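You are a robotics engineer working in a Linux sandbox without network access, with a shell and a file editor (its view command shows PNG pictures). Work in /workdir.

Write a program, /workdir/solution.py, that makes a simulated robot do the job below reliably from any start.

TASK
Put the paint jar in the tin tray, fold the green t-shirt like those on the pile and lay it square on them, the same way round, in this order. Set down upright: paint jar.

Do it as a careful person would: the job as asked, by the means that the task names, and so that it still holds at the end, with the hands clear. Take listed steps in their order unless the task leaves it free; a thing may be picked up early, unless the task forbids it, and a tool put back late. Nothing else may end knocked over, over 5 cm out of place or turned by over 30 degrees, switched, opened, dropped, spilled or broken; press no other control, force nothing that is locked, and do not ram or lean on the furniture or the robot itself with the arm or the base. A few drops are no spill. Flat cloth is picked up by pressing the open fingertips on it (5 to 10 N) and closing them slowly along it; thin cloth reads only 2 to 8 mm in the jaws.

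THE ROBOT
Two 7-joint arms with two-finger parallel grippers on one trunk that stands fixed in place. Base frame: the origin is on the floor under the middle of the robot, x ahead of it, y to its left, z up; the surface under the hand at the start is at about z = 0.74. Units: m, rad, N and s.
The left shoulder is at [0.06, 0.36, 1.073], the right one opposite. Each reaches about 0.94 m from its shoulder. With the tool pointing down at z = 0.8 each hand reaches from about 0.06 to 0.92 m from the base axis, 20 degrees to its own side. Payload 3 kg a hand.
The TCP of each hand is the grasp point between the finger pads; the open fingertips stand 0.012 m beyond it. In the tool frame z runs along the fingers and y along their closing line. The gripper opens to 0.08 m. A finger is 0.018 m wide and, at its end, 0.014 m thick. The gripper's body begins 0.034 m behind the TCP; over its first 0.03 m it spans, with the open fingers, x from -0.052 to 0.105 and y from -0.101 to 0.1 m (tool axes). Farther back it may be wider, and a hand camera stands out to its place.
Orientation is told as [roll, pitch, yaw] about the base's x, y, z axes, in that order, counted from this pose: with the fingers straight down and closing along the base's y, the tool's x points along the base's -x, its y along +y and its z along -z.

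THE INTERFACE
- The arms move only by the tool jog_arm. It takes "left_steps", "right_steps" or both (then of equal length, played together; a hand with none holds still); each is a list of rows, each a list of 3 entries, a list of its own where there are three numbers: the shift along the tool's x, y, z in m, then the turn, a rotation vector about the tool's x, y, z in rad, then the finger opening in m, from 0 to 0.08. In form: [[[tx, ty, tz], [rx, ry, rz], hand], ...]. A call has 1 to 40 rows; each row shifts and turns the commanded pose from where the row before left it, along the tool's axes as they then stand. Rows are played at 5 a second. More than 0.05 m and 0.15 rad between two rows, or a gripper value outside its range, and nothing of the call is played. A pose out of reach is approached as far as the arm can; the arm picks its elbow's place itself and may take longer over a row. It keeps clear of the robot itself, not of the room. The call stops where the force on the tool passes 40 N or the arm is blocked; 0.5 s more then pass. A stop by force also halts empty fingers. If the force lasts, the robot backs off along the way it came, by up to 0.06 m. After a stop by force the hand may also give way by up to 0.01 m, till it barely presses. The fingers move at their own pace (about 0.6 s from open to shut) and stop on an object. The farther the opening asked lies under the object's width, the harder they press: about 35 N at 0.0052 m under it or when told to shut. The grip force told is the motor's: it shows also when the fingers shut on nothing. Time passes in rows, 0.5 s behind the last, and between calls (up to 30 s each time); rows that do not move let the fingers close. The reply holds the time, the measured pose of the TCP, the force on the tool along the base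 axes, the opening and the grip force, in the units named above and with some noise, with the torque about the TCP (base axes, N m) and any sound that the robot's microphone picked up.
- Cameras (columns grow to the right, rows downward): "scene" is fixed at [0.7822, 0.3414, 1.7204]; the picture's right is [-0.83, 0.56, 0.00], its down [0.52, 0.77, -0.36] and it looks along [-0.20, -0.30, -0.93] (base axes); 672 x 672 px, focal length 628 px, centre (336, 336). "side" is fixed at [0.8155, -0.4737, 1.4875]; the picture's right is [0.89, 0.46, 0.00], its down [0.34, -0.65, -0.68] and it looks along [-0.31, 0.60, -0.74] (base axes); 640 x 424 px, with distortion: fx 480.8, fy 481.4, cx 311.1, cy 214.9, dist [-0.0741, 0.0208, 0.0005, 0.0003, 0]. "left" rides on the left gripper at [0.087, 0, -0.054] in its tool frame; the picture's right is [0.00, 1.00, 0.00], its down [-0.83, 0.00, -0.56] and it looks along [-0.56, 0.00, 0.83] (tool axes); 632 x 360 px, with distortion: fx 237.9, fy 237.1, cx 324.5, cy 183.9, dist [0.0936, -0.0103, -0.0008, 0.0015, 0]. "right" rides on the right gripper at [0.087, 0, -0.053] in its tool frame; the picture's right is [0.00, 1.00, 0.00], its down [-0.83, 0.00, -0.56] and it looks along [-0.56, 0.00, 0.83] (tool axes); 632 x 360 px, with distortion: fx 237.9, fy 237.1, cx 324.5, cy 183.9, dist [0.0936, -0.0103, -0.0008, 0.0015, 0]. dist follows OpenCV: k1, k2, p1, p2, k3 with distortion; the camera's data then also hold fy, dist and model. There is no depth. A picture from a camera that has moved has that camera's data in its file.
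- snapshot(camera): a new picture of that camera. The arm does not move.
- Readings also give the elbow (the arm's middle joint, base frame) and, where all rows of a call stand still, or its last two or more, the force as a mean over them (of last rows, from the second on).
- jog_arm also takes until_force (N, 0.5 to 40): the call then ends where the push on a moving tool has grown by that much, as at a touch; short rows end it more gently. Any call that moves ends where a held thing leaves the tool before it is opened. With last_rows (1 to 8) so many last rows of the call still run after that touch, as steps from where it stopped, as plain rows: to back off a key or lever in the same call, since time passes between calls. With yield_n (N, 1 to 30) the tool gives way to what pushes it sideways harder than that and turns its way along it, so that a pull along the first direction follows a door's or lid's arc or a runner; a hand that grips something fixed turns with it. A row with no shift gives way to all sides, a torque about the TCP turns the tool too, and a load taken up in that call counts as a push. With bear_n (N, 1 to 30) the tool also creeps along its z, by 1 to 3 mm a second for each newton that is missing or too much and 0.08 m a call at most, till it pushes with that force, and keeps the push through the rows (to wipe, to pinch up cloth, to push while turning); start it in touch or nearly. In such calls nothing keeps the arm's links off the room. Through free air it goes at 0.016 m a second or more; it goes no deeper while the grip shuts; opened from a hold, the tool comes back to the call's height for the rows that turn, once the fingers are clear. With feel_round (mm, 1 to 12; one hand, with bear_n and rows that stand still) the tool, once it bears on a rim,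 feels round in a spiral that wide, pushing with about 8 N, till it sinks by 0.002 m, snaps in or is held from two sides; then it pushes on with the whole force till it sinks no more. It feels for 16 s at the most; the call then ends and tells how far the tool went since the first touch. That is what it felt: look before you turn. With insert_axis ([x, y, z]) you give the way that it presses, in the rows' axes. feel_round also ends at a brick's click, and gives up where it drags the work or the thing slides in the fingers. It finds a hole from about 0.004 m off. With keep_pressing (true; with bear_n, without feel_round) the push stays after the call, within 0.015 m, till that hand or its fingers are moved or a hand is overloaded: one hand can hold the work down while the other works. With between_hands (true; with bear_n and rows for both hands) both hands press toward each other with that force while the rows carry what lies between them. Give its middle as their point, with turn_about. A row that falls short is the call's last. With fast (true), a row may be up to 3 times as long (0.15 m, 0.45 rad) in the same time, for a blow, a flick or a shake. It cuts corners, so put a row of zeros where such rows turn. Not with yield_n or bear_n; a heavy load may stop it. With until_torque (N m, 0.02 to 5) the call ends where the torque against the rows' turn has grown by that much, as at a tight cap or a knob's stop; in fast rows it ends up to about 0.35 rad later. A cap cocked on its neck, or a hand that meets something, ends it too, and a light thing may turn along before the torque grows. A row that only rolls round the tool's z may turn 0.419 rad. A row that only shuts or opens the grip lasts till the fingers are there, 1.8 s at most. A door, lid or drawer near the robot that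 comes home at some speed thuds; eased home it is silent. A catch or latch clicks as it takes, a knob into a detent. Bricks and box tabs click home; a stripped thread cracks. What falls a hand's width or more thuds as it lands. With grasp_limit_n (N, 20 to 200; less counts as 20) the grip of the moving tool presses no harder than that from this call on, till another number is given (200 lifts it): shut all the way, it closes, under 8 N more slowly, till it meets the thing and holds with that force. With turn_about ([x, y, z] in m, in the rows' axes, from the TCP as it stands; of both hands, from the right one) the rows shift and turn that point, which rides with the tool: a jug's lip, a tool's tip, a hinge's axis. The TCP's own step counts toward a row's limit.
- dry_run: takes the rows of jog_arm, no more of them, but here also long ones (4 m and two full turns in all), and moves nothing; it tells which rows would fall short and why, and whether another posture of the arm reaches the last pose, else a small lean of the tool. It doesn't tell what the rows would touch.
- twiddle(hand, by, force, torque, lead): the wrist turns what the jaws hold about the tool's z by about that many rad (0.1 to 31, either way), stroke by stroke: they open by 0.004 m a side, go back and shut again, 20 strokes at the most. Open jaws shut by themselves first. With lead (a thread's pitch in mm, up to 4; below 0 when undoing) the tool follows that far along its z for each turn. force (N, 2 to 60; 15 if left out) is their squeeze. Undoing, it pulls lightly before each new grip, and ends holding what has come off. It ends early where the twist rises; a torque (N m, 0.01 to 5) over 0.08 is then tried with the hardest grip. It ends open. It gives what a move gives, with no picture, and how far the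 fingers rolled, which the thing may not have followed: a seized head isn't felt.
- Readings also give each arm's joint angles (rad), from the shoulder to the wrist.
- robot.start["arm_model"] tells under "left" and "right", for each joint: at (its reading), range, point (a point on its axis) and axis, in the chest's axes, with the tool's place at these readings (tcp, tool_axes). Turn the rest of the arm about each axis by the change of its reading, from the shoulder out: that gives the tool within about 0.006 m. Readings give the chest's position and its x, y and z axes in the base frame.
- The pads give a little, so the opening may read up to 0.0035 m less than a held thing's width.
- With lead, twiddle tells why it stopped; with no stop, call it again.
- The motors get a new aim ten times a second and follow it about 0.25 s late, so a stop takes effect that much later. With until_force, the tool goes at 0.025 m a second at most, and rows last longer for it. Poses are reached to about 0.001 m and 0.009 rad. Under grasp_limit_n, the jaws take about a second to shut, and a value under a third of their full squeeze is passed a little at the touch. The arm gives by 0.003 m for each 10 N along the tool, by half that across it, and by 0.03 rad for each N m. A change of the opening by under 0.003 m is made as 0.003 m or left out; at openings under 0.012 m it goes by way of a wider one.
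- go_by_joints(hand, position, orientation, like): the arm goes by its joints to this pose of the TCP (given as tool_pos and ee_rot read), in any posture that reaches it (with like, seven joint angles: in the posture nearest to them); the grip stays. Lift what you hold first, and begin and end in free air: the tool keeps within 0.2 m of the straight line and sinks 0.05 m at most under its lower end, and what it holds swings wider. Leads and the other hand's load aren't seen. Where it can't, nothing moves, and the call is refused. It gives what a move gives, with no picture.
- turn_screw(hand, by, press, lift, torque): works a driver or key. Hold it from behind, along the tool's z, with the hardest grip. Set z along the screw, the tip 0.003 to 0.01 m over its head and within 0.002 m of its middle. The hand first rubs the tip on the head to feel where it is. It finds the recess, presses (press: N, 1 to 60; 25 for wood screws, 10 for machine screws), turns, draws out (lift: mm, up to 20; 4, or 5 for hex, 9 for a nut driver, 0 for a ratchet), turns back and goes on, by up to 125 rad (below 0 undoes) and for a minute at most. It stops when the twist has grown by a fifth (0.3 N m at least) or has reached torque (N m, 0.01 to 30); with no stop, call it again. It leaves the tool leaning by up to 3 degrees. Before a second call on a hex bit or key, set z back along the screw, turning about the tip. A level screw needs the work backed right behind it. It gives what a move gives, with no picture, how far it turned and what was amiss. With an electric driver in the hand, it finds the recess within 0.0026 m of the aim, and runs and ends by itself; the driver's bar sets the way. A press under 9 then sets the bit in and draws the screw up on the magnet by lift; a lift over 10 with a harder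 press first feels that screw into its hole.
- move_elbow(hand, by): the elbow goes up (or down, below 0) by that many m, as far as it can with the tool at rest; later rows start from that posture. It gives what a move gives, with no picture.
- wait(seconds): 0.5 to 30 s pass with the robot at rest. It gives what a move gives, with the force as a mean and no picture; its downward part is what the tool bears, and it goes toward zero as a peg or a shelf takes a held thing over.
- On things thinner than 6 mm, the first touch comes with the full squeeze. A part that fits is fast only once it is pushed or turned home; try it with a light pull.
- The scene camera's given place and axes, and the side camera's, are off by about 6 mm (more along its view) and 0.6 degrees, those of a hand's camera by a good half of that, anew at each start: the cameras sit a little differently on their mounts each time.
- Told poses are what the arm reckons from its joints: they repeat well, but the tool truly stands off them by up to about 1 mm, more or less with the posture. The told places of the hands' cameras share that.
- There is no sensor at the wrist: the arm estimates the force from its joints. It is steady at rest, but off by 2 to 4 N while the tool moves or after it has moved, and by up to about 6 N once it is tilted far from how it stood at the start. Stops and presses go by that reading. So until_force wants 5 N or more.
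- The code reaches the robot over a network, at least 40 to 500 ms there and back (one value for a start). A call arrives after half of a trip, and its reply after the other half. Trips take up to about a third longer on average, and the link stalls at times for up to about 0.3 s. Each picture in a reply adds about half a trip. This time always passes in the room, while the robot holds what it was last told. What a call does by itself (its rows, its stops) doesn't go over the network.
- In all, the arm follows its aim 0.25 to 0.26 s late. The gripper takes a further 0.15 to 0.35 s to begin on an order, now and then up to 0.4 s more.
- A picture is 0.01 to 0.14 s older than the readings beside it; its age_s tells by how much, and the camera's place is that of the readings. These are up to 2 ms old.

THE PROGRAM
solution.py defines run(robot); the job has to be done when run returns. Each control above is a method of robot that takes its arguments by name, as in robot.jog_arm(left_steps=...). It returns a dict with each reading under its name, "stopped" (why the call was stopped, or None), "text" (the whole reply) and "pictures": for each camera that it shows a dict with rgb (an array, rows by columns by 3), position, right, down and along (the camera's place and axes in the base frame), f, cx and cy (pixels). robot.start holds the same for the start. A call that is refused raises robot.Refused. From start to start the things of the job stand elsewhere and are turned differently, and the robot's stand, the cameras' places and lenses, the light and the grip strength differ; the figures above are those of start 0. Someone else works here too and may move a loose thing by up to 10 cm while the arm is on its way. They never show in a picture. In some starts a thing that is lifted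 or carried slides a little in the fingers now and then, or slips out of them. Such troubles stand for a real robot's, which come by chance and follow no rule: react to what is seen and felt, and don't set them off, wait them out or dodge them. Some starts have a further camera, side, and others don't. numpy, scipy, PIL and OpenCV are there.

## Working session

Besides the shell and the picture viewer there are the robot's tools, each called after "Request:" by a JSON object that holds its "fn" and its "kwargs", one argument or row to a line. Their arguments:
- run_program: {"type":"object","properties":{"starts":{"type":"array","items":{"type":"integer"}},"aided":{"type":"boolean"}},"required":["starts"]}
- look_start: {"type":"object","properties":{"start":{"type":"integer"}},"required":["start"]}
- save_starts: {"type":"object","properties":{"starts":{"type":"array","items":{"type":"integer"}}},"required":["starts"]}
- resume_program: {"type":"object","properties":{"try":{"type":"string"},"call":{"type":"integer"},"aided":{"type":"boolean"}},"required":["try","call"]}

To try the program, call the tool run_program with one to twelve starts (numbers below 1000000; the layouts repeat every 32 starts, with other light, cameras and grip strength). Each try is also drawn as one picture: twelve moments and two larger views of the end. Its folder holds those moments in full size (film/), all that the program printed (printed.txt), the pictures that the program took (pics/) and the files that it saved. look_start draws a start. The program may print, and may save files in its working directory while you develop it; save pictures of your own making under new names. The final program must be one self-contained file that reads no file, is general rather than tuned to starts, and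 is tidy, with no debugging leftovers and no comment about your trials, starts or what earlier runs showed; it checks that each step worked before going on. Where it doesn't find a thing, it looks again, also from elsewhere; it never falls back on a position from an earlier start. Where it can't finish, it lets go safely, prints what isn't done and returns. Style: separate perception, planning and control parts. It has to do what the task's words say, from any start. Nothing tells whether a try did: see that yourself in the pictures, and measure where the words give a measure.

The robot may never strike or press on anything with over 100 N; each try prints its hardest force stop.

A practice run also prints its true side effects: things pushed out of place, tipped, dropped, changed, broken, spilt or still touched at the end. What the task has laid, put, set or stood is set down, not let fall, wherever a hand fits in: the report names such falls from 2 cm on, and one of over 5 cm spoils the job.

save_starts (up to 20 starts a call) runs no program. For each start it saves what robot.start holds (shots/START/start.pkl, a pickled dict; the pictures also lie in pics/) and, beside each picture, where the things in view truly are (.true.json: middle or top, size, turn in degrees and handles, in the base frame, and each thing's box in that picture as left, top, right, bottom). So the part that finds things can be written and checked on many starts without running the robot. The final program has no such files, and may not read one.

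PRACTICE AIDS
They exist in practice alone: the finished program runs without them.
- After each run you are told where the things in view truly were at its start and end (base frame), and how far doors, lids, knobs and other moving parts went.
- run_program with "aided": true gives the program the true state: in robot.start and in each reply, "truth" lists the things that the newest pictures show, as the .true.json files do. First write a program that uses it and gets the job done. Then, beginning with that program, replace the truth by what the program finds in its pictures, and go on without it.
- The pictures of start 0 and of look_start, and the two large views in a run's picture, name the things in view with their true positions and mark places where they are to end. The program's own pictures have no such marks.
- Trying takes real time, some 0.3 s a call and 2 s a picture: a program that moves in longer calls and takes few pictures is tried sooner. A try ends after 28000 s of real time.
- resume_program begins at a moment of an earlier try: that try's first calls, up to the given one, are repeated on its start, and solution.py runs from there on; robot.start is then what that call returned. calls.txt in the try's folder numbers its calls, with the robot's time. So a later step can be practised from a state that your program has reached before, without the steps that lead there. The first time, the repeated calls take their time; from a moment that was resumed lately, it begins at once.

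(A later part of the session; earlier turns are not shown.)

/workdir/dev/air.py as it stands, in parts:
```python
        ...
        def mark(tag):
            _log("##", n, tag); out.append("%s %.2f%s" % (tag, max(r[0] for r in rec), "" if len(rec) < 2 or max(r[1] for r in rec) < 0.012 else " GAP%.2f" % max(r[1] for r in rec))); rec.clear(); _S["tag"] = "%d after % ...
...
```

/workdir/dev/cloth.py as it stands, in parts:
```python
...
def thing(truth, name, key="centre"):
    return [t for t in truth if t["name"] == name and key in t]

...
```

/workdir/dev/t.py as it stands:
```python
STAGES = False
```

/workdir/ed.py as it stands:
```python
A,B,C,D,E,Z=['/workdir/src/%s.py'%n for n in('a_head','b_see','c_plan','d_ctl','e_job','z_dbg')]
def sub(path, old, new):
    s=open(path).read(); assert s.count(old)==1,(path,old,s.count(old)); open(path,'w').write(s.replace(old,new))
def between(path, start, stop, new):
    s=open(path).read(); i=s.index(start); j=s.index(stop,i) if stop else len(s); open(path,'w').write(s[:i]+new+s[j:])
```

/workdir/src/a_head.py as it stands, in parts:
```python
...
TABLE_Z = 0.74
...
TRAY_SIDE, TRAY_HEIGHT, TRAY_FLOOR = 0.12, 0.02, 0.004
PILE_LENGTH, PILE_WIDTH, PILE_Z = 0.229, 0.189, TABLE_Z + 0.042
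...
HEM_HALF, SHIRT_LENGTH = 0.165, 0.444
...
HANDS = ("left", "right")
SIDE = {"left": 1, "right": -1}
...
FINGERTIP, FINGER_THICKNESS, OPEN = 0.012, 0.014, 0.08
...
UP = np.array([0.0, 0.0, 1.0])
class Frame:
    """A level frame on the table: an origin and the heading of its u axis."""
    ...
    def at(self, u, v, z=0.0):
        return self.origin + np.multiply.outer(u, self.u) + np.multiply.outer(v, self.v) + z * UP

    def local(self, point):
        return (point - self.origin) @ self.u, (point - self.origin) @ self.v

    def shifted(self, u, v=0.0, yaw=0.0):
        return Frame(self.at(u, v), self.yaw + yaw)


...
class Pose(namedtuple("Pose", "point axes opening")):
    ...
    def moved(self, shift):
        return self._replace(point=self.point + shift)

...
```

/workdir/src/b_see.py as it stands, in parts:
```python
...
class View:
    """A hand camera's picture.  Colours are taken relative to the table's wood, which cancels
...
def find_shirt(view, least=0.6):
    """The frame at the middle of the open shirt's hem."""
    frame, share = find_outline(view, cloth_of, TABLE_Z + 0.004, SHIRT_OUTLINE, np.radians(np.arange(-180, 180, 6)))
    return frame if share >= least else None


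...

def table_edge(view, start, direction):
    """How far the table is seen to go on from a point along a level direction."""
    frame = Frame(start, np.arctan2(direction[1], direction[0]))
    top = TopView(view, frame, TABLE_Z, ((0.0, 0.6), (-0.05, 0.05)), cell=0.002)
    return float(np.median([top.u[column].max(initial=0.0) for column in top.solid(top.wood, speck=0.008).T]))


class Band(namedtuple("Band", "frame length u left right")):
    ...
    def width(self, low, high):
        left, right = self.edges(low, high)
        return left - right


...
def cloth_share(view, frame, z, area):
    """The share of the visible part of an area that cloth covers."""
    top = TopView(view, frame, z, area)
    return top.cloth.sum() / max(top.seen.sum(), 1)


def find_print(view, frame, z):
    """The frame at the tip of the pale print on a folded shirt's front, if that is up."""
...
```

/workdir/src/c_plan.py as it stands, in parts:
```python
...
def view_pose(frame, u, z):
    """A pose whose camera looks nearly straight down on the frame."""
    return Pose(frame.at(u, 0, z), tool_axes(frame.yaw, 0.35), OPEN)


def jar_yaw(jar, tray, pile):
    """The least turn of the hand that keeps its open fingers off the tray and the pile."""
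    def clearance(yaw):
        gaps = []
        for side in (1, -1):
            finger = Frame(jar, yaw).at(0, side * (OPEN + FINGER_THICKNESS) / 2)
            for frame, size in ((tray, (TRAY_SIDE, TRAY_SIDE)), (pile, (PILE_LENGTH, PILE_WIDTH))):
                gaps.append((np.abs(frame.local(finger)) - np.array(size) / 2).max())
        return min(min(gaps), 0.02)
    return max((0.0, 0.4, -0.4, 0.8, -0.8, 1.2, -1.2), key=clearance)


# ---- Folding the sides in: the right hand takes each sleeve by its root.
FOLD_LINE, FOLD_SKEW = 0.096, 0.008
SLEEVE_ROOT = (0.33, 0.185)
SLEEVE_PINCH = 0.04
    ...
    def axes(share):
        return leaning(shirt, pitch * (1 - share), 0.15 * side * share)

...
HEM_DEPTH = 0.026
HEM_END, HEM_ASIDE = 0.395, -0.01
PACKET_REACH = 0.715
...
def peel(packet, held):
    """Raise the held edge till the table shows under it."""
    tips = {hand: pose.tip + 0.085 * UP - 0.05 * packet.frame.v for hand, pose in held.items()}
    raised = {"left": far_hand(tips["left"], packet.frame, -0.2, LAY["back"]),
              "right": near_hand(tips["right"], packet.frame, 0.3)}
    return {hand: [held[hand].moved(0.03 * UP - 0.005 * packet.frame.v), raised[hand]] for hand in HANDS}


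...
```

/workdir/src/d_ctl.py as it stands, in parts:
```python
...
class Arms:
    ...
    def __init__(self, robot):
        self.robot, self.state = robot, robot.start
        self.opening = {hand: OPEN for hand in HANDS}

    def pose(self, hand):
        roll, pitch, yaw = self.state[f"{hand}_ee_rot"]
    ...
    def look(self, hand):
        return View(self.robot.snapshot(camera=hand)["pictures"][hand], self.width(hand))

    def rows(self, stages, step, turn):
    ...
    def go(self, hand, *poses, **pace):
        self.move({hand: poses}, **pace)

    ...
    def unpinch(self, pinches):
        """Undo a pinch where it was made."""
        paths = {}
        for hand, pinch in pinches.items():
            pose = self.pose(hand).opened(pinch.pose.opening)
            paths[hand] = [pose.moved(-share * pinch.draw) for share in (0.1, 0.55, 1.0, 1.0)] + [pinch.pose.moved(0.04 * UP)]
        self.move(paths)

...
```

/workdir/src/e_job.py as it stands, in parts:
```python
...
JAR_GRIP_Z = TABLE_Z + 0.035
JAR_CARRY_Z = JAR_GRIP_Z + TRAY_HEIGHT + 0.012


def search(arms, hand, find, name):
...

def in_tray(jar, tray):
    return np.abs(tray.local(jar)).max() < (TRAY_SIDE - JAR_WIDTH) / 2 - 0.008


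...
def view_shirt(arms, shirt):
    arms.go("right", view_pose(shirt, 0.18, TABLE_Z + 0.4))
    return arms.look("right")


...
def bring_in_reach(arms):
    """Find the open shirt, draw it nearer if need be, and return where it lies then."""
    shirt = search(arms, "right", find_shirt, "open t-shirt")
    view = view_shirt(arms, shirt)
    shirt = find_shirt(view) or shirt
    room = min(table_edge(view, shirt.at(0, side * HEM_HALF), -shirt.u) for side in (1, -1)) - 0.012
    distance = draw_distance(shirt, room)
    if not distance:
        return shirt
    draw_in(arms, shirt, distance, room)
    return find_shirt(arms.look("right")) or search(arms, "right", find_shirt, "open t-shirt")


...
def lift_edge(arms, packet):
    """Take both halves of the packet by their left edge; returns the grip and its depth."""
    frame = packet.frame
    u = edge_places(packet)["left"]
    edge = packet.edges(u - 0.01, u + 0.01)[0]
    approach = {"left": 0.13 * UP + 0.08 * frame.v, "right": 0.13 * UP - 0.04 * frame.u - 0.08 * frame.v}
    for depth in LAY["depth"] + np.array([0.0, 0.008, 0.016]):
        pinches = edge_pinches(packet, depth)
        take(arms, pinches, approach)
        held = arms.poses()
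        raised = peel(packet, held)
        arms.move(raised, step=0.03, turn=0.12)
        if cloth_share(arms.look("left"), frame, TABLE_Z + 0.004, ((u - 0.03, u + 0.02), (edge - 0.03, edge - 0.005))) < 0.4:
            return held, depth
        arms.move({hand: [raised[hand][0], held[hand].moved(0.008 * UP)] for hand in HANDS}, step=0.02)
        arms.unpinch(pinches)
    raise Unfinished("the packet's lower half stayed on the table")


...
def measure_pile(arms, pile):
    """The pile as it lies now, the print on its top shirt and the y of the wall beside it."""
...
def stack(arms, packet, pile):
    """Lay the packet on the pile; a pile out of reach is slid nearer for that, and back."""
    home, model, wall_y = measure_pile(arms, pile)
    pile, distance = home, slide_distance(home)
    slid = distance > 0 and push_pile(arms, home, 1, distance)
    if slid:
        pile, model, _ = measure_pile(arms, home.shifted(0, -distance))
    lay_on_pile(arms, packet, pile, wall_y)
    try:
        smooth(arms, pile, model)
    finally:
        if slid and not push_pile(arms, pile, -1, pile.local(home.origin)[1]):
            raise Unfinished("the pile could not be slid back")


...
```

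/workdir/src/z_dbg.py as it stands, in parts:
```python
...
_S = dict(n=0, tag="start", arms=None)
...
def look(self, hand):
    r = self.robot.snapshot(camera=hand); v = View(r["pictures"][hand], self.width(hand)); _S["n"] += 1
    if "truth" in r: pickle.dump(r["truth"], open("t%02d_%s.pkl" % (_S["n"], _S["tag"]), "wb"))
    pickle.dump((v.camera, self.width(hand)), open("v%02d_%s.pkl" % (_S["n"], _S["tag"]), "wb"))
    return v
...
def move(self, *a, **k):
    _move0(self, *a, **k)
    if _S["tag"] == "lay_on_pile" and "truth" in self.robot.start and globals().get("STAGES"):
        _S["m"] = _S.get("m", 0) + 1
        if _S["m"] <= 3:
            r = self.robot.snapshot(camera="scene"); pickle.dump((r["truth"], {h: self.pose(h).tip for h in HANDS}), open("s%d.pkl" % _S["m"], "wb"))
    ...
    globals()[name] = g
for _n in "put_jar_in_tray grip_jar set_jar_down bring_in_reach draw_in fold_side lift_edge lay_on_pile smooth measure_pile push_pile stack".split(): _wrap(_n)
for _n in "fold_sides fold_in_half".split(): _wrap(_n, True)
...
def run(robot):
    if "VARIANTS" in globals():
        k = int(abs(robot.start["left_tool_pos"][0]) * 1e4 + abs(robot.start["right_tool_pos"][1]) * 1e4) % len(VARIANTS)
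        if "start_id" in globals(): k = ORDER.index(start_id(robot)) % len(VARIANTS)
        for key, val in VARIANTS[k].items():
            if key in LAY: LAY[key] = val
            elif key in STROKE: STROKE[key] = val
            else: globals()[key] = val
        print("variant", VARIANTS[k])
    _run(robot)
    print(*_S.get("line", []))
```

```bash
cd /workdir && python3 - <<'E'
exec(open('/workdir/ed.py').read())
sub(C,'FOLD_LINE, FOLD_SKEW = 0.096, 0.008\n','FOLD_LINE, FOLD_SKEW = 0.094, 0.01\n')
sub(C,'HEM_END, HEM_ASIDE = 0.395, -0.01','HEM_END, HEM_ASIDE = 0.395, -0.008')
sub(B,'''def table_edge(view''','''def mount_error(poses, marks):
    """How far, in the tool's axes, a camera sits off its told place, from where it shows one
    mark in two poses that differ by a turn about the vertical."""
    turn = poses[0].axes @ poses[1].axes.T
    error = np.append(np.linalg.solve((np.eye(3) - turn)[:2, :2], (marks[0] - marks[1])[:2]), 0.0)
    return poses[1].axes.T @ error if np.linalg.norm(error) < 0.02 else np.zeros(3)


def table_edge(view''')
sub(C,'''def jar_yaw(''','''def calibration_poses(hand, frame, z):
    """Two views of a frame's origin: turned toward the robot's middle, then straight on."""
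    return [view_pose(frame.shifted(0, 0, -SIDE[hand] * np.pi / 2), 0.0, z), view_pose(frame, -0.04, z)]


def jar_yaw(''')
sub(D,'''        self.opening = {hand: OPEN for hand in HANDS}
''','''        self.opening = {hand: OPEN for hand in HANDS}
        self.camera_error = {hand: np.zeros(3) for hand in HANDS}
''')
sub(D,'''        return View(self.robot.snapshot(camera=hand)["pictures"][hand], self.width(hand))
''','''        picture = self.robot.snapshot(camera=hand)["pictures"][hand]
        position = picture["position"] + self.pose(hand).axes @ self.camera_error[hand]
        return View({**picture, "position": position}, self.width(hand))
''')
sub(E,'''def in_tray(''','''def calibrate(arms, hand, frame, z, find):
    """Learn how a hand's camera sits on its mount from two views of one thing."""
    poses, marks = calibration_poses(hand, frame, z), []
    for pose in poses:
        arms.go(hand, pose)
        marks.append(find(arms.look(hand)))
    if None not in marks:
        middle = marks[1].local(frame.origin)
        arms.camera_error[hand] += mount_error(poses, [mark.at(*middle) for mark in marks])


def in_tray(''')
sub(E,'''    view = view_shirt(arms, shirt)
    shirt = find_shirt(view) or shirt
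''','''    calibrate(arms, "right", shirt.shifted(SHIRT_LENGTH / 2), TABLE_Z + 0.4, find_shirt)
    view = view_shirt(arms, shirt)
    shirt = find_shirt(view) or shirt
''')
sub(E,'''    home, model, wall_y = measure_pile(arms, pile)
    pile, distance''','''    calibrate(arms, "left", pile, PILE_Z + 0.27, lambda view: find_print(view, pile, PILE_Z))
    home, model, wall_y = measure_pile(arms, pile)
    pile, distance''')
sub(E,'''        held = arms.poses()
        raised = peel(packet, held)
        arms.move(raised, step=0.03, turn=0.12)
        if cloth_share(arms.look("left"), frame, TABLE_Z + 0.004, ((u - 0.03, u + 0.02), (edge - 0.03, edge - 0.005))) < 0.4:
            return held, depth
        arms.move({hand: [raised[hand][0], held[hand].moved(0.008 * UP)] for hand in HANDS}, step=0.02)
        arms.unpinch(pinches)
''','''        if arms.width("left") > BOTH_HALVES:
            held = arms.poses()
            raised = peel(packet, held)
            arms.move(raised, step=0.03, turn=0.12)
            if cloth_share(arms.look("left"), frame, TABLE_Z + 0.004, ((u - 0.03, u + 0.02), (edge - 0.03, edge - 0.005))) < 0.4:
                return held, depth
            arms.move({hand: [raised[hand][0], held[hand].moved(0.008 * UP)] for hand in HANDS}, step=0.02)
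        arms.unpinch(pinches)
''')
sub(E,'"the packet\'s lower half stayed on the table"','"the fingers did not get both halves of the packet"')
sub(E,'JAR_CARRY_Z = JAR_GRIP_Z + TRAY_HEIGHT + 0.012\n','JAR_CARRY_Z = JAR_GRIP_Z + TRAY_HEIGHT + 0.012\nBOTH_HALVES = 0.0042    # the least opening that tells of both halves of the packet in a pinch\n')
sub(Z,'''r = self.robot.snapshot(camera=hand); v = View(r["pictures"][hand], self.width(hand));''','''r = self.robot.snapshot(camera=hand); p = r["pictures"][hand]; v = View({**p, "position": p["position"] + self.pose(hand).axes @ self.camera_error[hand]}, self.width(hand));''')
sub(Z,'measure_pile push_pile stack"','measure_pile push_pile stack calibrate"')
sub(Z,'''    print(*_S.get("line", []))''','''    print(*_S.get("line", []), *[np.round(1000 * e) for e in _S["arms"].camera_error.values()])''')
E
./mk.sh src/z_dbg.py dev/t.py
cat > te.py <<'E'
import sys,glob,pickle,numpy as np
exec(open('src/a_head.py').read()+open('src/b_see.py').read())
def things(f):
    T=pickle.load(open(f,'rb')); return T['things'] if isinstance(T,dict) else T
for run in sys.argv[1:]:
  R=[]
  if run=='last': run=sorted(glob.glob('runs/*'))[-1][5:8]
  for d in sorted(glob.glob('runs/%s_*'%run),key=lambda d:int(d.split('start')[-1])):
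    try:
        fr=pickle.load(open(d+'/frames.pkl','rb')); G=lambda p:sorted(glob.glob(d+'/'+p+'.pkl'))
        s=[t for t in things(G('t*_bring_in_reach')[-1]) if t['name']=='green t-shirt'][0]; F=Frame(*fr['bring_in_reach'])
        p=max([t for t in things(G('t*_measure_pile')[-1]) if t['name']=='folded green t-shirt'],key=lambda t:t['centre'][2]); Q=Frame(*fr['lay_on_pile'])
        row=1000*np.array([*F.local(np.mean(s['own_corners'][:2],0)),*F.local(np.array(s['neck'])),*Q.local(np.array(p['centre']))]); R.append(row)
        print(run,'%3s'%d.split('start')[-1],'hem %4.0f %4.0f neck %4.0f %4.0f pile %4.0f %4.0f'%tuple(row))
    except Exception as e: pass
  print(np.round(np.mean(R,0),1),np.round(np.std(R,0),1))
E
python3 te.py 040 041 | grep -v "^04"
```

```text
[-5.000e-01  1.000e+00  4.339e+02  1.100e+00 -4.000e-01 -4.000e-01] [2.4 4.1 2.4 4.5 2.7 3.8]
[ -0.6   3.3 433.7   3.2   0.9   1.7] [2.2 2.9 2.5 2.8 1.9 2.2]
```

Request:
{"fn": "run_program", "kwargs": {
  "starts": [20,30,26,13,8,16,5,2,1,19,31,59],
  "aided": true
}}

```text
start 20: the program ran to its end; ended at 118 s after 67 calls; force stops 1, the hardest at 45 N; side effects: none; picture: runs/043_start20/film.png
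truly, at the start (base frame, m): paint jar middle [0.787, 0.154, 0.764], turned 171.0 degrees; tin tray top [0.82, 0.343, 0.744], turned -57.0 degrees; green t-shirt middle [0.605, -0.183, 0.742], its own corners (two of the hem, then the upper outer ends) [[0.379, -0.357, 0.742], [0.368, -0.025, 0.742], [0.711, 0.073, 0.743], [0.729, -0.431, 0.743]], the middle of its top edge [0.808, -0.176, 0.742], 100% lying open; folded green t-shirt middle [0.516, 0.228, 0.771], turned -81.0 degrees; folded green t-shirt middle [0.518, 0.226, 0.75], turned -83.0 degrees; tin tray middle [0.82, 0.343, 0.75], turned -57.0 degrees
truly, at the end (base frame, m): paint jar middle [0.817, 0.34, 0.768], turned 171.0 degrees; tin tray top [0.82, 0.343, 0.744], turned -57.0 degrees; green t-shirt middle [0.536, -0.208, 0.752], its own corners (two of the hem, then the upper outer ends) [[0.625, -0.278, 0.762], [0.623, -0.172, 0.754], [0.577, -0.179, 0.751], [0.57, -0.244, 0.752]], the middle of its top edge [0.649, -0.21, 0.742], 26% lying open; folded green t-shirt middle [0.516, 0.228, 0.771], turned -81.0 degrees; folded green t-shirt middle [0.518, 0.226, 0.75], turned -83.0 degrees
! lift_edge 115.0 gap 0.052 stopped in row 3 (right hand): the force on the tool passed its limit 
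Not done: the shirt on the pile (stopped in row 3 (right hand): the force on the tool passed its limit at 45 N (the readings are from after the stop); the commanded pose is now the measured one).
B(len 0.441 w 0.167 0.180) B(len 0.226 w 0.176 0.180) [-2.  3. -1.] [-2.  7. -1.]

start 30: the program ran to its end; ended at 162 s after 89 calls; force stops 0; side effects: none; picture: runs/043_start30/film.png
truly, at the start (base frame, m): paint jar middle [0.715, 0.168, 0.764], turned -178.0 degrees; tin tray top [0.843, 0.34, 0.744], turned -130.0 degrees; green t-shirt middle [0.599, -0.161, 0.742], its own corners (two of the hem, then the upper outer ends) [[0.381, -0.344, 0.742], [0.355, -0.012, 0.742], [0.694, 0.1, 0.743], [0.733, -0.403, 0.743]], the middle of its top edge [0.801, -0.145, 0.742], 100% lying open; folded green t-shirt middle [0.529, 0.238, 0.771], turned -77.0 degrees; folded green t-shirt middle [0.531, 0.236, 0.75], turned -79.0 degrees; tin tray middle [0.843, 0.34, 0.75], turned -130.0 degrees
truly, at the end (base frame, m): paint jar middle [0.841, 0.336, 0.768], turned -178.0 degrees; tin tray top [0.843, 0.34, 0.744], turned -130.0 degrees; green t-shirt middle [0.516, 0.234, 0.796], its own corners (two of the hem, then the upper outer ends) [[0.606, 0.285, 0.783], [0.617, 0.199, 0.788], [0.525, 0.292, 0.807], [0.544, 0.241, 0.783]], the middle of its top edge [0.619, 0.268, 0.789], 25% lying open; folded green t-shirt middle [0.529, 0.238, 0.771], turned -77.0 degrees; folded green t-shirt middle [0.531, 0.236, 0.75], turned -79.0 degrees
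B(len 0.434 w 0.165 0.174) B(len 0.217 w 0.170 0.175) [-1.  5. -0.] [-1.  5. -0.]

start 26: the program ran to its end; ended at 155 s after 84 calls; force stops 0; side effects: none; picture: runs/043_start26/film.png
truly, at the start (base frame, m): paint jar middle [0.741, 0.125, 0.764], turned 115.0 degrees; tin tray top [0.786, 0.355, 0.744], turned -85.0 degrees; green t-shirt middle [0.622, -0.169, 0.742], its own corners (two of the hem, then the upper outer ends) [[0.374, -0.31, 0.742], [0.409, 0.021, 0.742], [0.763, 0.07, 0.743], [0.71, -0.432, 0.743]], the middle of its top edge [0.824, -0.19, 0.742], 100% lying open; folded green t-shirt middle [0.482, 0.374, 0.771], turned -99.0 degrees; folded green t-shirt middle [0.479, 0.36, 0.75], turned -101.0 degrees; tin tray middle [0.786, 0.355, 0.75], turned -85.0 degrees
truly, at the end (base frame, m): paint jar middle [0.786, 0.36, 0.768], turned 116.0 degrees; tin tray top [0.786, 0.355, 0.744], turned -85.0 degrees; green t-shirt middle [0.468, 0.377, 0.793], its own corners (two of the hem, then the upper outer ends) [[0.568, 0.411, 0.783], [0.566, 0.333, 0.783], [0.512, 0.332, 0.792], [0.472, 0.335, 0.783]], the middle of its top edge [0.581, 0.374, 0.785], 28% lying open; folded green t-shirt middle [0.482, 0.374, 0.771], turned -99.0 degrees; folded green t-shirt middle [0.479, 0.36, 0.75], turned -101.0 degrees
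B(len 0.441 w 0.172 0.181) B(len 0.227 w 0.180 0.181) [-5. -6. -2.] [ 0. -5.  0.]

start 13: the program ran to its end; ended at 141 s after 84 calls; force stops 0; side effects: none; picture: runs/043_start13/film.png
truly, at the start (base frame, m): paint jar middle [0.626, 0.203, 0.764], turned -127.0 degrees; tin tray top [0.683, 0.376, 0.744], turned -113.0 degrees; green t-shirt middle [0.494, -0.108, 0.742], its own corners (two of the hem, then the upper outer ends) [[0.27, -0.284, 0.742], [0.256, 0.049, 0.742], [0.598, 0.149, 0.743], [0.619, -0.355, 0.743]], the middle of its top edge [0.697, -0.099, 0.742], 100% lying open; folded green t-shirt middle [0.427, 0.287, 0.771], turned -96.0 degrees; tin tray middle [0.683, 0.376, 0.75], turned -113.0 degrees; folded green t-shirt middle [0.424, 0.273, 0.75], turned -99.0 degrees
truly, at the end (base frame, m): paint jar middle [0.688, 0.373, 0.768], turned -127.0 degrees; tin tray top [0.683, 0.376, 0.744], turned -113.0 degrees; green t-shirt middle [0.412, 0.295, 0.795], its own corners (two of the hem, then the upper outer ends) [[0.49, 0.286, 0.783], [0.513, 0.254, 0.792], [0.43, 0.292, 0.791], [0.412, 0.307, 0.783]], the middle of its top edge [0.519, 0.291, 0.783], 26% lying open; folded green t-shirt middle [0.427, 0.287, 0.771], turned -96.0 degrees; folded green t-shirt middle [0.424, 0.273, 0.75], turned -99.0 degrees; tin tray middle [0.683, 0.376, 0.75], turned -113.0 degrees
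B(len 0.446 w 0.179 0.183) B(len 0.221 w 0.183 0.184) [-2.  1. -1.] [-3.  1. -1.]

start 8: the program ran to its end; ended at 140 s after 76 calls; force stops 0; side effects: none; picture: runs/043_start8/film.png
truly, at the start (base frame, m): paint jar middle [0.715, 0.158, 0.764], turned -130.0 degrees; tin tray top [0.783, 0.349, 0.744], turned -92.0 degrees; green t-shirt middle [0.632, -0.173, 0.742], its own corners (two of the hem, then the upper outer ends) [[0.435, -0.379, 0.742], [0.374, -0.052, 0.742], [0.698, 0.096, 0.743], [0.791, -0.4, 0.743]], the middle of its top edge [0.831, -0.136, 0.742], 100% lying open; folded green t-shirt middle [0.523, 0.34, 0.771], turned -72.0 degrees; folded green t-shirt middle [0.525, 0.335, 0.75], turned -75.0 degrees; tin tray middle [0.783, 0.349, 0.75], turned -92.0 degrees
truly, at the end (base frame, m): paint jar middle [0.783, 0.354, 0.768], turned -131.0 degrees; tin tray top [0.783, 0.349, 0.744], turned -92.0 degrees; green t-shirt middle [0.573, -0.22, 0.752], its own corners (two of the hem, then the upper outer ends) [[0.672, -0.272, 0.761], [0.663, -0.185, 0.753], [0.604, -0.184, 0.751], [0.608, -0.251, 0.75]], the middle of its top edge [0.68, -0.207, 0.742], 26% lying open
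Not done: the shirt on the pile (the fingers did not get both halves of the packet).
B(len 0.443 w 0.164 0.183) B(len 0.217 w 0.175 0.182) [-4. -4. -1.] [-1.  4. -0.]

start 16: the program ran to its end; ended at 191 s after 90 calls; force stops 0; side effects: none; picture: runs/043_start16/film.png
truly, at the start (base frame, m): paint jar middle [0.647, 0.151, 0.764], turned 70.0 degrees; tin tray top [0.721, 0.323, 0.744], turned -54.0 degrees; green t-shirt middle [0.64, -0.186, 0.742], its own corners (two of the hem, then the upper outer ends) [[0.406, -0.349, 0.742], [0.412, -0.016, 0.742], [0.759, 0.064, 0.743], [0.75, -0.44, 0.743]], the middle of its top edge [0.843, -0.19, 0.742], 100% lying open; folded green t-shirt middle [0.472, 0.367, 0.771], turned -88.0 degrees; folded green t-shirt middle [0.472, 0.359, 0.75], turned -90.0 degrees; tin tray middle [0.721, 0.323, 0.75], turned -54.0 degrees
truly, at the end (base frame, m): paint jar middle [0.72, 0.318, 0.768], turned 70.0 degrees; tin tray top [0.722, 0.323, 0.744], turned -54.0 degrees; green t-shirt middle [0.462, 0.368, 0.793], its own corners (two of the hem, then the upper outer ends) [[0.573, 0.429, 0.783], [0.558, 0.295, 0.783], [0.495, 0.409, 0.793], [0.488, 0.328, 0.783]], the middle of its top edge [0.572, 0.373, 0.787], 28% lying open; folded green t-shirt middle [0.472, 0.367, 0.771], turned -88.0 degrees; folded green t-shirt middle [0.472, 0.359, 0.75], turned -90.0 degrees; tin tray middle [0.722, 0.323, 0.75], turned -54.0 degrees
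B(len 0.441 w 0.174 0.182) B(len 0.224 w 0.178 0.182) [-1.  6. -0.] [-0.  3. -0.]

start 5: the program ran to its end; ended at 171 s after 95 calls; force stops 0; side effects: none; picture: runs/043_start5/film.png
truly, at the start (base frame, m): paint jar middle [0.752, 0.16, 0.764], turned 116.0 degrees; tin tray top [0.812, 0.373, 0.744], turned -120.0 degrees; green t-shirt middle [0.717, -0.141, 0.742], its own corners (two of the hem, then the upper outer ends) [[0.47, -0.282, 0.742], [0.504, 0.049, 0.742], [0.857, 0.099, 0.743], [0.805, -0.403, 0.743]], the middle of its top edge [0.919, -0.161, 0.742], 100% lying open; folded green t-shirt middle [0.568, 0.3, 0.771], turned -79.0 degrees; folded green t-shirt middle [0.57, 0.298, 0.75], turned -81.0 degrees
truly, at the end (base frame, m): paint jar middle [0.815, 0.369, 0.768], turned 117.0 degrees; tin tray top [0.812, 0.373, 0.744], turned -120.0 degrees; green t-shirt middle [0.561, 0.298, 0.793], its own corners (two of the hem, then the upper outer ends) [[0.647, 0.373, 0.783], [0.676, 0.283, 0.788], [0.601, 0.265, 0.79], [0.583, 0.282, 0.783]], the middle of its top edge [0.669, 0.315, 0.789], 29% lying open; folded green t-shirt middle [0.568, 0.3, 0.771], turned -79.0 degrees; folded green t-shirt middle [0.57, 0.298, 0.75], turned -81.0 degrees; tin tray middle [0.812, 0.373, 0.75], turned -120.0 degrees
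B(len 0.432 w 0.177 0.175) B(len 0.214 w 0.182 0.181) [-5.  3. -2.] [ 3. -1.  1.]

start 2: the program ran to its end; ended at 170 s after 90 calls; force stops 0; side effects: none; picture: runs/043_start2/film.png
truly, at the start (base frame, m): paint jar middle [0.718, 0.163, 0.764], turned 61.0 degrees; tin tray top [0.758, 0.363, 0.744], turned -104.0 degrees; green t-shirt middle [0.644, -0.183, 0.742], its own corners (two of the hem, then the upper outer ends) [[0.411, -0.347, 0.742], [0.414, -0.014, 0.742], [0.762, 0.068, 0.743], [0.756, -0.437, 0.743]], the middle of its top edge [0.847, -0.185, 0.742], 100% lying open; folded green t-shirt middle [0.522, 0.376, 0.771], turned -82.0 degrees; folded green t-shirt middle [0.524, 0.373, 0.75], turned -84.0 degrees; tin tray middle [0.758, 0.363, 0.75], turned -104.0 degrees
truly, at the end (base frame, m): paint jar middle [0.755, 0.361, 0.768], turned 61.0 degrees; tin tray top [0.758, 0.363, 0.744], turned -104.0 degrees; green t-shirt middle [0.513, 0.379, 0.793], its own corners (two of the hem, then the upper outer ends) [[0.62, 0.442, 0.783], [0.631, 0.354, 0.785], [0.544, 0.358, 0.786], [0.512, 0.342, 0.783]], the middle of its top edge [0.615, 0.399, 0.795], 27% lying open; folded green t-shirt middle [0.522, 0.376, 0.771], turned -82.0 degrees; folded green t-shirt middle [0.524, 0.373, 0.75], turned -84.0 degrees; tin tray middle [0.758, 0.363, 0.75], turned -104.0 degrees
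B(len 0.426 w 0.173 0.175) B(len 0.213 w 0.180 0.175) [-6.  2. -2.] [-2.  7. -1.]

start 1: the program ran to its end; ended at 149 s after 83 calls; force stops 0; side effects: none; picture: runs/043_start1/film.png
truly, at the start (base frame, m): paint jar middle [0.612, 0.181, 0.764], turned -23.0 degrees; tin tray top [0.837, 0.258, 0.744], turned -104.0 degrees; green t-shirt middle [0.628, -0.182, 0.742], its own corners (two of the hem, then the upper outer ends) [[0.427, -0.384, 0.742], [0.372, -0.056, 0.742], [0.7, 0.086, 0.743], [0.783, -0.412, 0.743]], the middle of its top edge [0.828, -0.149, 0.742], 100% lying open; folded green t-shirt middle [0.538, 0.379, 0.771], turned -89.0 degrees; folded green t-shirt middle [0.537, 0.37, 0.75], turned -92.0 degrees; tin tray middle [0.837, 0.258, 0.75], turned -104.0 degrees
truly, at the end (base frame, m): paint jar middle [0.838, 0.254, 0.768], turned -24.0 degrees; tin tray top [0.837, 0.258, 0.744], turned -104.0 degrees; green t-shirt middle [0.525, 0.378, 0.793], its own corners (two of the hem, then the upper outer ends) [[0.638, 0.439, 0.783], [0.612, 0.307, 0.789], [0.55, 0.426, 0.795], [0.548, 0.331, 0.783]], the middle of its top edge [0.634, 0.385, 0.788], 28% lying open; folded green t-shirt middle [0.538, 0.379, 0.771], turned -89.0 degrees; folded green t-shirt middle [0.537, 0.37, 0.75], turned -92.0 degrees
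B(len 0.449 w 0.167 0.185) B(len 0.230 w 0.180 0.185) [-3.  1. -1.] [-2.  3. -1.]

start 19: the program ran to its end; ended at 152 s after 91 calls; force stops 0; side effects: none; picture: runs/043_start19/film.png
truly, at the start (base frame, m): paint jar middle [0.795, 0.205, 0.764], turned -115.0 degrees; tin tray top [0.767, 0.369, 0.744], turned -86.0 degrees; green t-shirt middle [0.633, -0.155, 0.742], its own corners (two of the hem, then the upper outer ends) [[0.475, -0.393, 0.742], [0.357, -0.081, 0.742], [0.651, 0.122, 0.743], [0.829, -0.351, 0.743]], the middle of its top edge [0.822, -0.083, 0.742], 100% lying open; folded green t-shirt middle [0.486, 0.224, 0.771], turned -84.0 degrees; folded green t-shirt middle [0.488, 0.219, 0.75], turned -87.0 degrees; tin tray middle [0.767, 0.369, 0.75], turned -86.0 degrees
truly, at the end (base frame, m): paint jar middle [0.767, 0.37, 0.768], turned -115.0 degrees; tin tray top [0.767, 0.369, 0.744], turned -86.0 degrees; green t-shirt middle [0.47, 0.22, 0.796], its own corners (two of the hem, then the upper outer ends) [[0.564, 0.261, 0.783], [0.571, 0.174, 0.787], [0.518, 0.199, 0.794], [0.48, 0.217, 0.783]], the middle of its top edge [0.573, 0.247, 0.783], 25% lying open; folded green t-shirt middle [0.486, 0.224, 0.771], turned -84.0 degrees; folded green t-shirt middle [0.488, 0.219, 0.75], turned -87.0 degrees
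B(len 0.430 w 0.164 0.177) B(len 0.216 w 0.171 0.176) [-4. -2. -1.] [-3. -4. -1.]

start 31: the program ran to its end; ended at 116 s after 72 calls; force stops 0; side effects: none; picture: runs/043_start31/film.png
truly, at the start (base frame, m): paint jar middle [0.769, 0.119, 0.764], turned 55.0 degrees; tin tray top [0.719, 0.353, 0.744], turned -125.0 degrees; green t-shirt middle [0.55, -0.159, 0.742], its own corners (two of the hem, then the upper outer ends) [[0.341, -0.353, 0.742], [0.3, -0.023, 0.742], [0.633, 0.105, 0.743], [0.695, -0.396, 0.743]], the middle of its top edge [0.751, -0.134, 0.742], 100% lying open; folded green t-shirt middle [0.419, 0.309, 0.771], turned -93.0 degrees; folded green t-shirt middle [0.417, 0.298, 0.75], turned -96.0 degrees; tin tray middle [0.719, 0.353, 0.75], turned -125.0 degrees
truly, at the end (base frame, m): paint jar middle [0.719, 0.353, 0.768], turned 55.0 degrees; tin tray top [0.719, 0.353, 0.744], turned -125.0 degrees; green t-shirt middle [0.58, -0.187, 0.752], its own corners (two of the hem, then the upper outer ends) [[0.668, -0.247, 0.765], [0.666, -0.14, 0.754], [0.615, -0.155, 0.75], [0.622, -0.222, 0.749]], the middle of its top edge [0.692, -0.178, 0.742], 25% lying open; folded green t-shirt middle [0.419, 0.309, 0.771], turned -93.0 degrees; folded green t-shirt middle [0.417, 0.298, 0.75], turned -96.0 degrees
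Not done: the shirt on the pile (the fingers did not get both halves of the packet).
B(len 0.440 w 0.162 0.180) B(len 0.221 w 0.173 0.181) [-5.  1. -2.] [-1.  2. -0.]

start 59: the program ran to its end; ended at 213 s after 112 calls; force stops 0; side effects: none; picture: runs/043_start59/film.png
truly, at the start (base frame, m): paint jar middle [0.711, 0.314, 0.764], turned 139.0 degrees; tin tray top [0.839, 0.388, 0.744], turned -116.0 degrees; green t-shirt middle [0.669, -0.074, 0.742], its own corners (two of the hem, then the upper outer ends) [[0.436, -0.239, 0.742], [0.439, 0.094, 0.742], [0.786, 0.178, 0.743], [0.782, -0.327, 0.743]], the middle of its top edge [0.872, -0.075, 0.742], 100% lying open; folded green t-shirt middle [0.576, 0.492, 0.771], turned -81.0 degrees; folded green t-shirt middle [0.578, 0.49, 0.75], turned -84.0 degrees
truly, at the end (base frame, m): paint jar middle [0.844, 0.394, 0.768], turned 139.0 degrees; tin tray top [0.839, 0.388, 0.744], turned -116.0 degrees; green t-shirt middle [0.584, 0.485, 0.793], its own corners (two of the hem, then the upper outer ends) [[0.67, 0.541, 0.783], [0.689, 0.434, 0.788], [0.614, 0.518, 0.791], [0.59, 0.435, 0.783]], the middle of its top edge [0.692, 0.519, 0.786], 27% lying open; folded green t-shirt middle [0.586, 0.491, 0.771], turned -81.0 degrees; folded green t-shirt middle [0.586, 0.498, 0.75], turned -81.0 degrees; tin tray middle [0.839, 0.388, 0.75], turned -116.0 degrees
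B(len 0.436 w 0.179 0.181) B(len 0.220 w 0.181 0.181) [ 3. -7.  1.] [-0.  6. -0.]
```

```bash
cd /workdir && python3 te.py last; python3 th.py last | head -14; python3 tq.py last; python3 vv.py last pile0,pile-1
```

```text
043   1 hem   -2   -1 neck  432    0 pile   -3    1
043   2 hem   -1    2 neck  434    0 pile   -2    1
043   5 hem   -2    1 neck  433    1 pile   -0    2
043   8 hem   -1   -1 neck  432   -2 pile   -4    1
043  13 hem   -1   -1 neck  434   -1 pile   -2   -1
043  16 hem   -1   -2 neck  434   -1 pile   -1   -1
043  19 hem   -1    0 neck  433    0 pile   -1    1
043  20 hem   -3    1 neck  432    2 pile   -3    1
043  26 hem   -3    0 neck  432   -0 pile   -3    1
043  30 hem   -0   -1 neck  434    1 pile   -2   -0
043  31 hem   -2   -1 neck  432    1 pile   -2   -1
043  59 hem   -2    1 neck  432   -1 pile   -2    1
[-1.500e+00 -2.000e-01  4.328e+02 -0.000e+00 -2.100e+00  4.000e-01] [0.8 1.2 0.8 1.  1.1 1.1]
043   1 strip hemL  83 shL  92 seam  71 neck  -2 | packet edge  93 -seam  24 -neck  95 w  5.2 | laid seam  -71 neck   9
043   2 strip hemL  87 shL  88 seam  51 neck   0 | packet edge  87 -seam  38 -neck  89 w  6.1 | laid seam  -33 neck  22
043   5 strip hemL  88 shL  87 seam  58 neck   3 | packet edge  91 -seam  49 -neck  83 w  8.8 | laid seam  -44 neck -16
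043  13 strip hemL  90 shL  92 seam  51 neck  -3 | packet edge  92 -seam  59 -neck  95 w  5.0 | laid seam  -21 neck  18
043  16 strip hemL  87 shL  91 seam  63 neck  -2 | packet edge  91 -seam  22 -neck  93 w  7.6 | laid seam  -70 neck  20
043  19 strip hemL  81 shL  88 seam  70 neck  -1 | packet edge  88 -seam  25 -neck  88 w  7.6 | laid seam  -57 neck  20
043  26 strip hemL  87 shL  91 seam  27 neck  -1 | packet edge  90 -seam  69 -neck  91 w  6.7 | laid seam  -27 neck  21
043  30 strip hemL  82 shL  86 seam  66 neck   2 | packet edge  87 -seam  26 -neck  84 w  8.4 | laid seam  -56 neck  22
043  59 strip hemL  90 shL  91 seam  60 neck  -9 | packet edge  90 -seam  37 -neck  99 w  5.5 | laid seam  -60 neck  27
[ 86.11  89.61  58.11  -1.73  89.94  39.45  91.29   6.77 -49.44  16.21]
[ 3.14  2.21 12.6   3.56  2.09 15.92  4.98  1.33 17.27 12.52]
[[ 0.6   0.19 -0.89  0.08  0.22  1.    0.01 -0.19  0.88 -0.15]
 [-0.37 -0.75  0.16  0.72 -0.43 -0.19 -0.83  1.   -0.19 -0.41]
 [ 0.46 -0.03 -0.79  0.21 -0.07  0.88 -0.16 -0.19  1.   -0.02]
  1 FL   91   95 FR   85  -92 NL  -94   86 NR -108  -92 rect 187 199 ext 187 200 neck   96    4 top 30
  2 FL   92  105 FR  100  -91 NL -111   71 NR  -88  -91 rect 197 204 ext 196 211 neck   95    9 top 33
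  5 FL   87  102 FR   95 -100 NL -105   75 NR  -90  -99 rect 193 202 ext 202 201 neck  102   -4 top 35
 13 FL   78   97 FR   95  -83 NL -108   79 NR -101  -89 rect 182 196 ext 186 204 neck   91   13 top 43
 16 FL   93   95 FR   89  -93 NL -106   81 NR -106  -88 rect 189 199 ext 188 199 neck  100    2 top 35
 19 FL   78   91 FR   91  -79 NL -110   66 NR  -94  -98 rect 171 191 ext 189 201 neck   88   13 top 39
 26 FL   81  105 FR   99  -82 NL -108   79 NR  -94  -99 rect 188 194 ext 204 207 neck   97   15 top 36
 30 FL   80   93 FR   99  -75 NL -117   50 NR  -92  -89 rect 169 201 ext 182 217 neck   94    8 top 38
 59 FL   98   88 FR   96 -105 NL  -86   74 NR  -96  -96 rect 192 193 ext 193 194 neck  109    8 top 47
avg FL   86   97 FR   94  -89 NL -105   74 NR  -97  -93 rect 185 198 ext 192 204 neck   97    8 top 38
 sd FL    7    5 FR    4    9 NL    8    9 NR    6    4 rect   8   4 ext   6   6 neck    5    6 top 4
```

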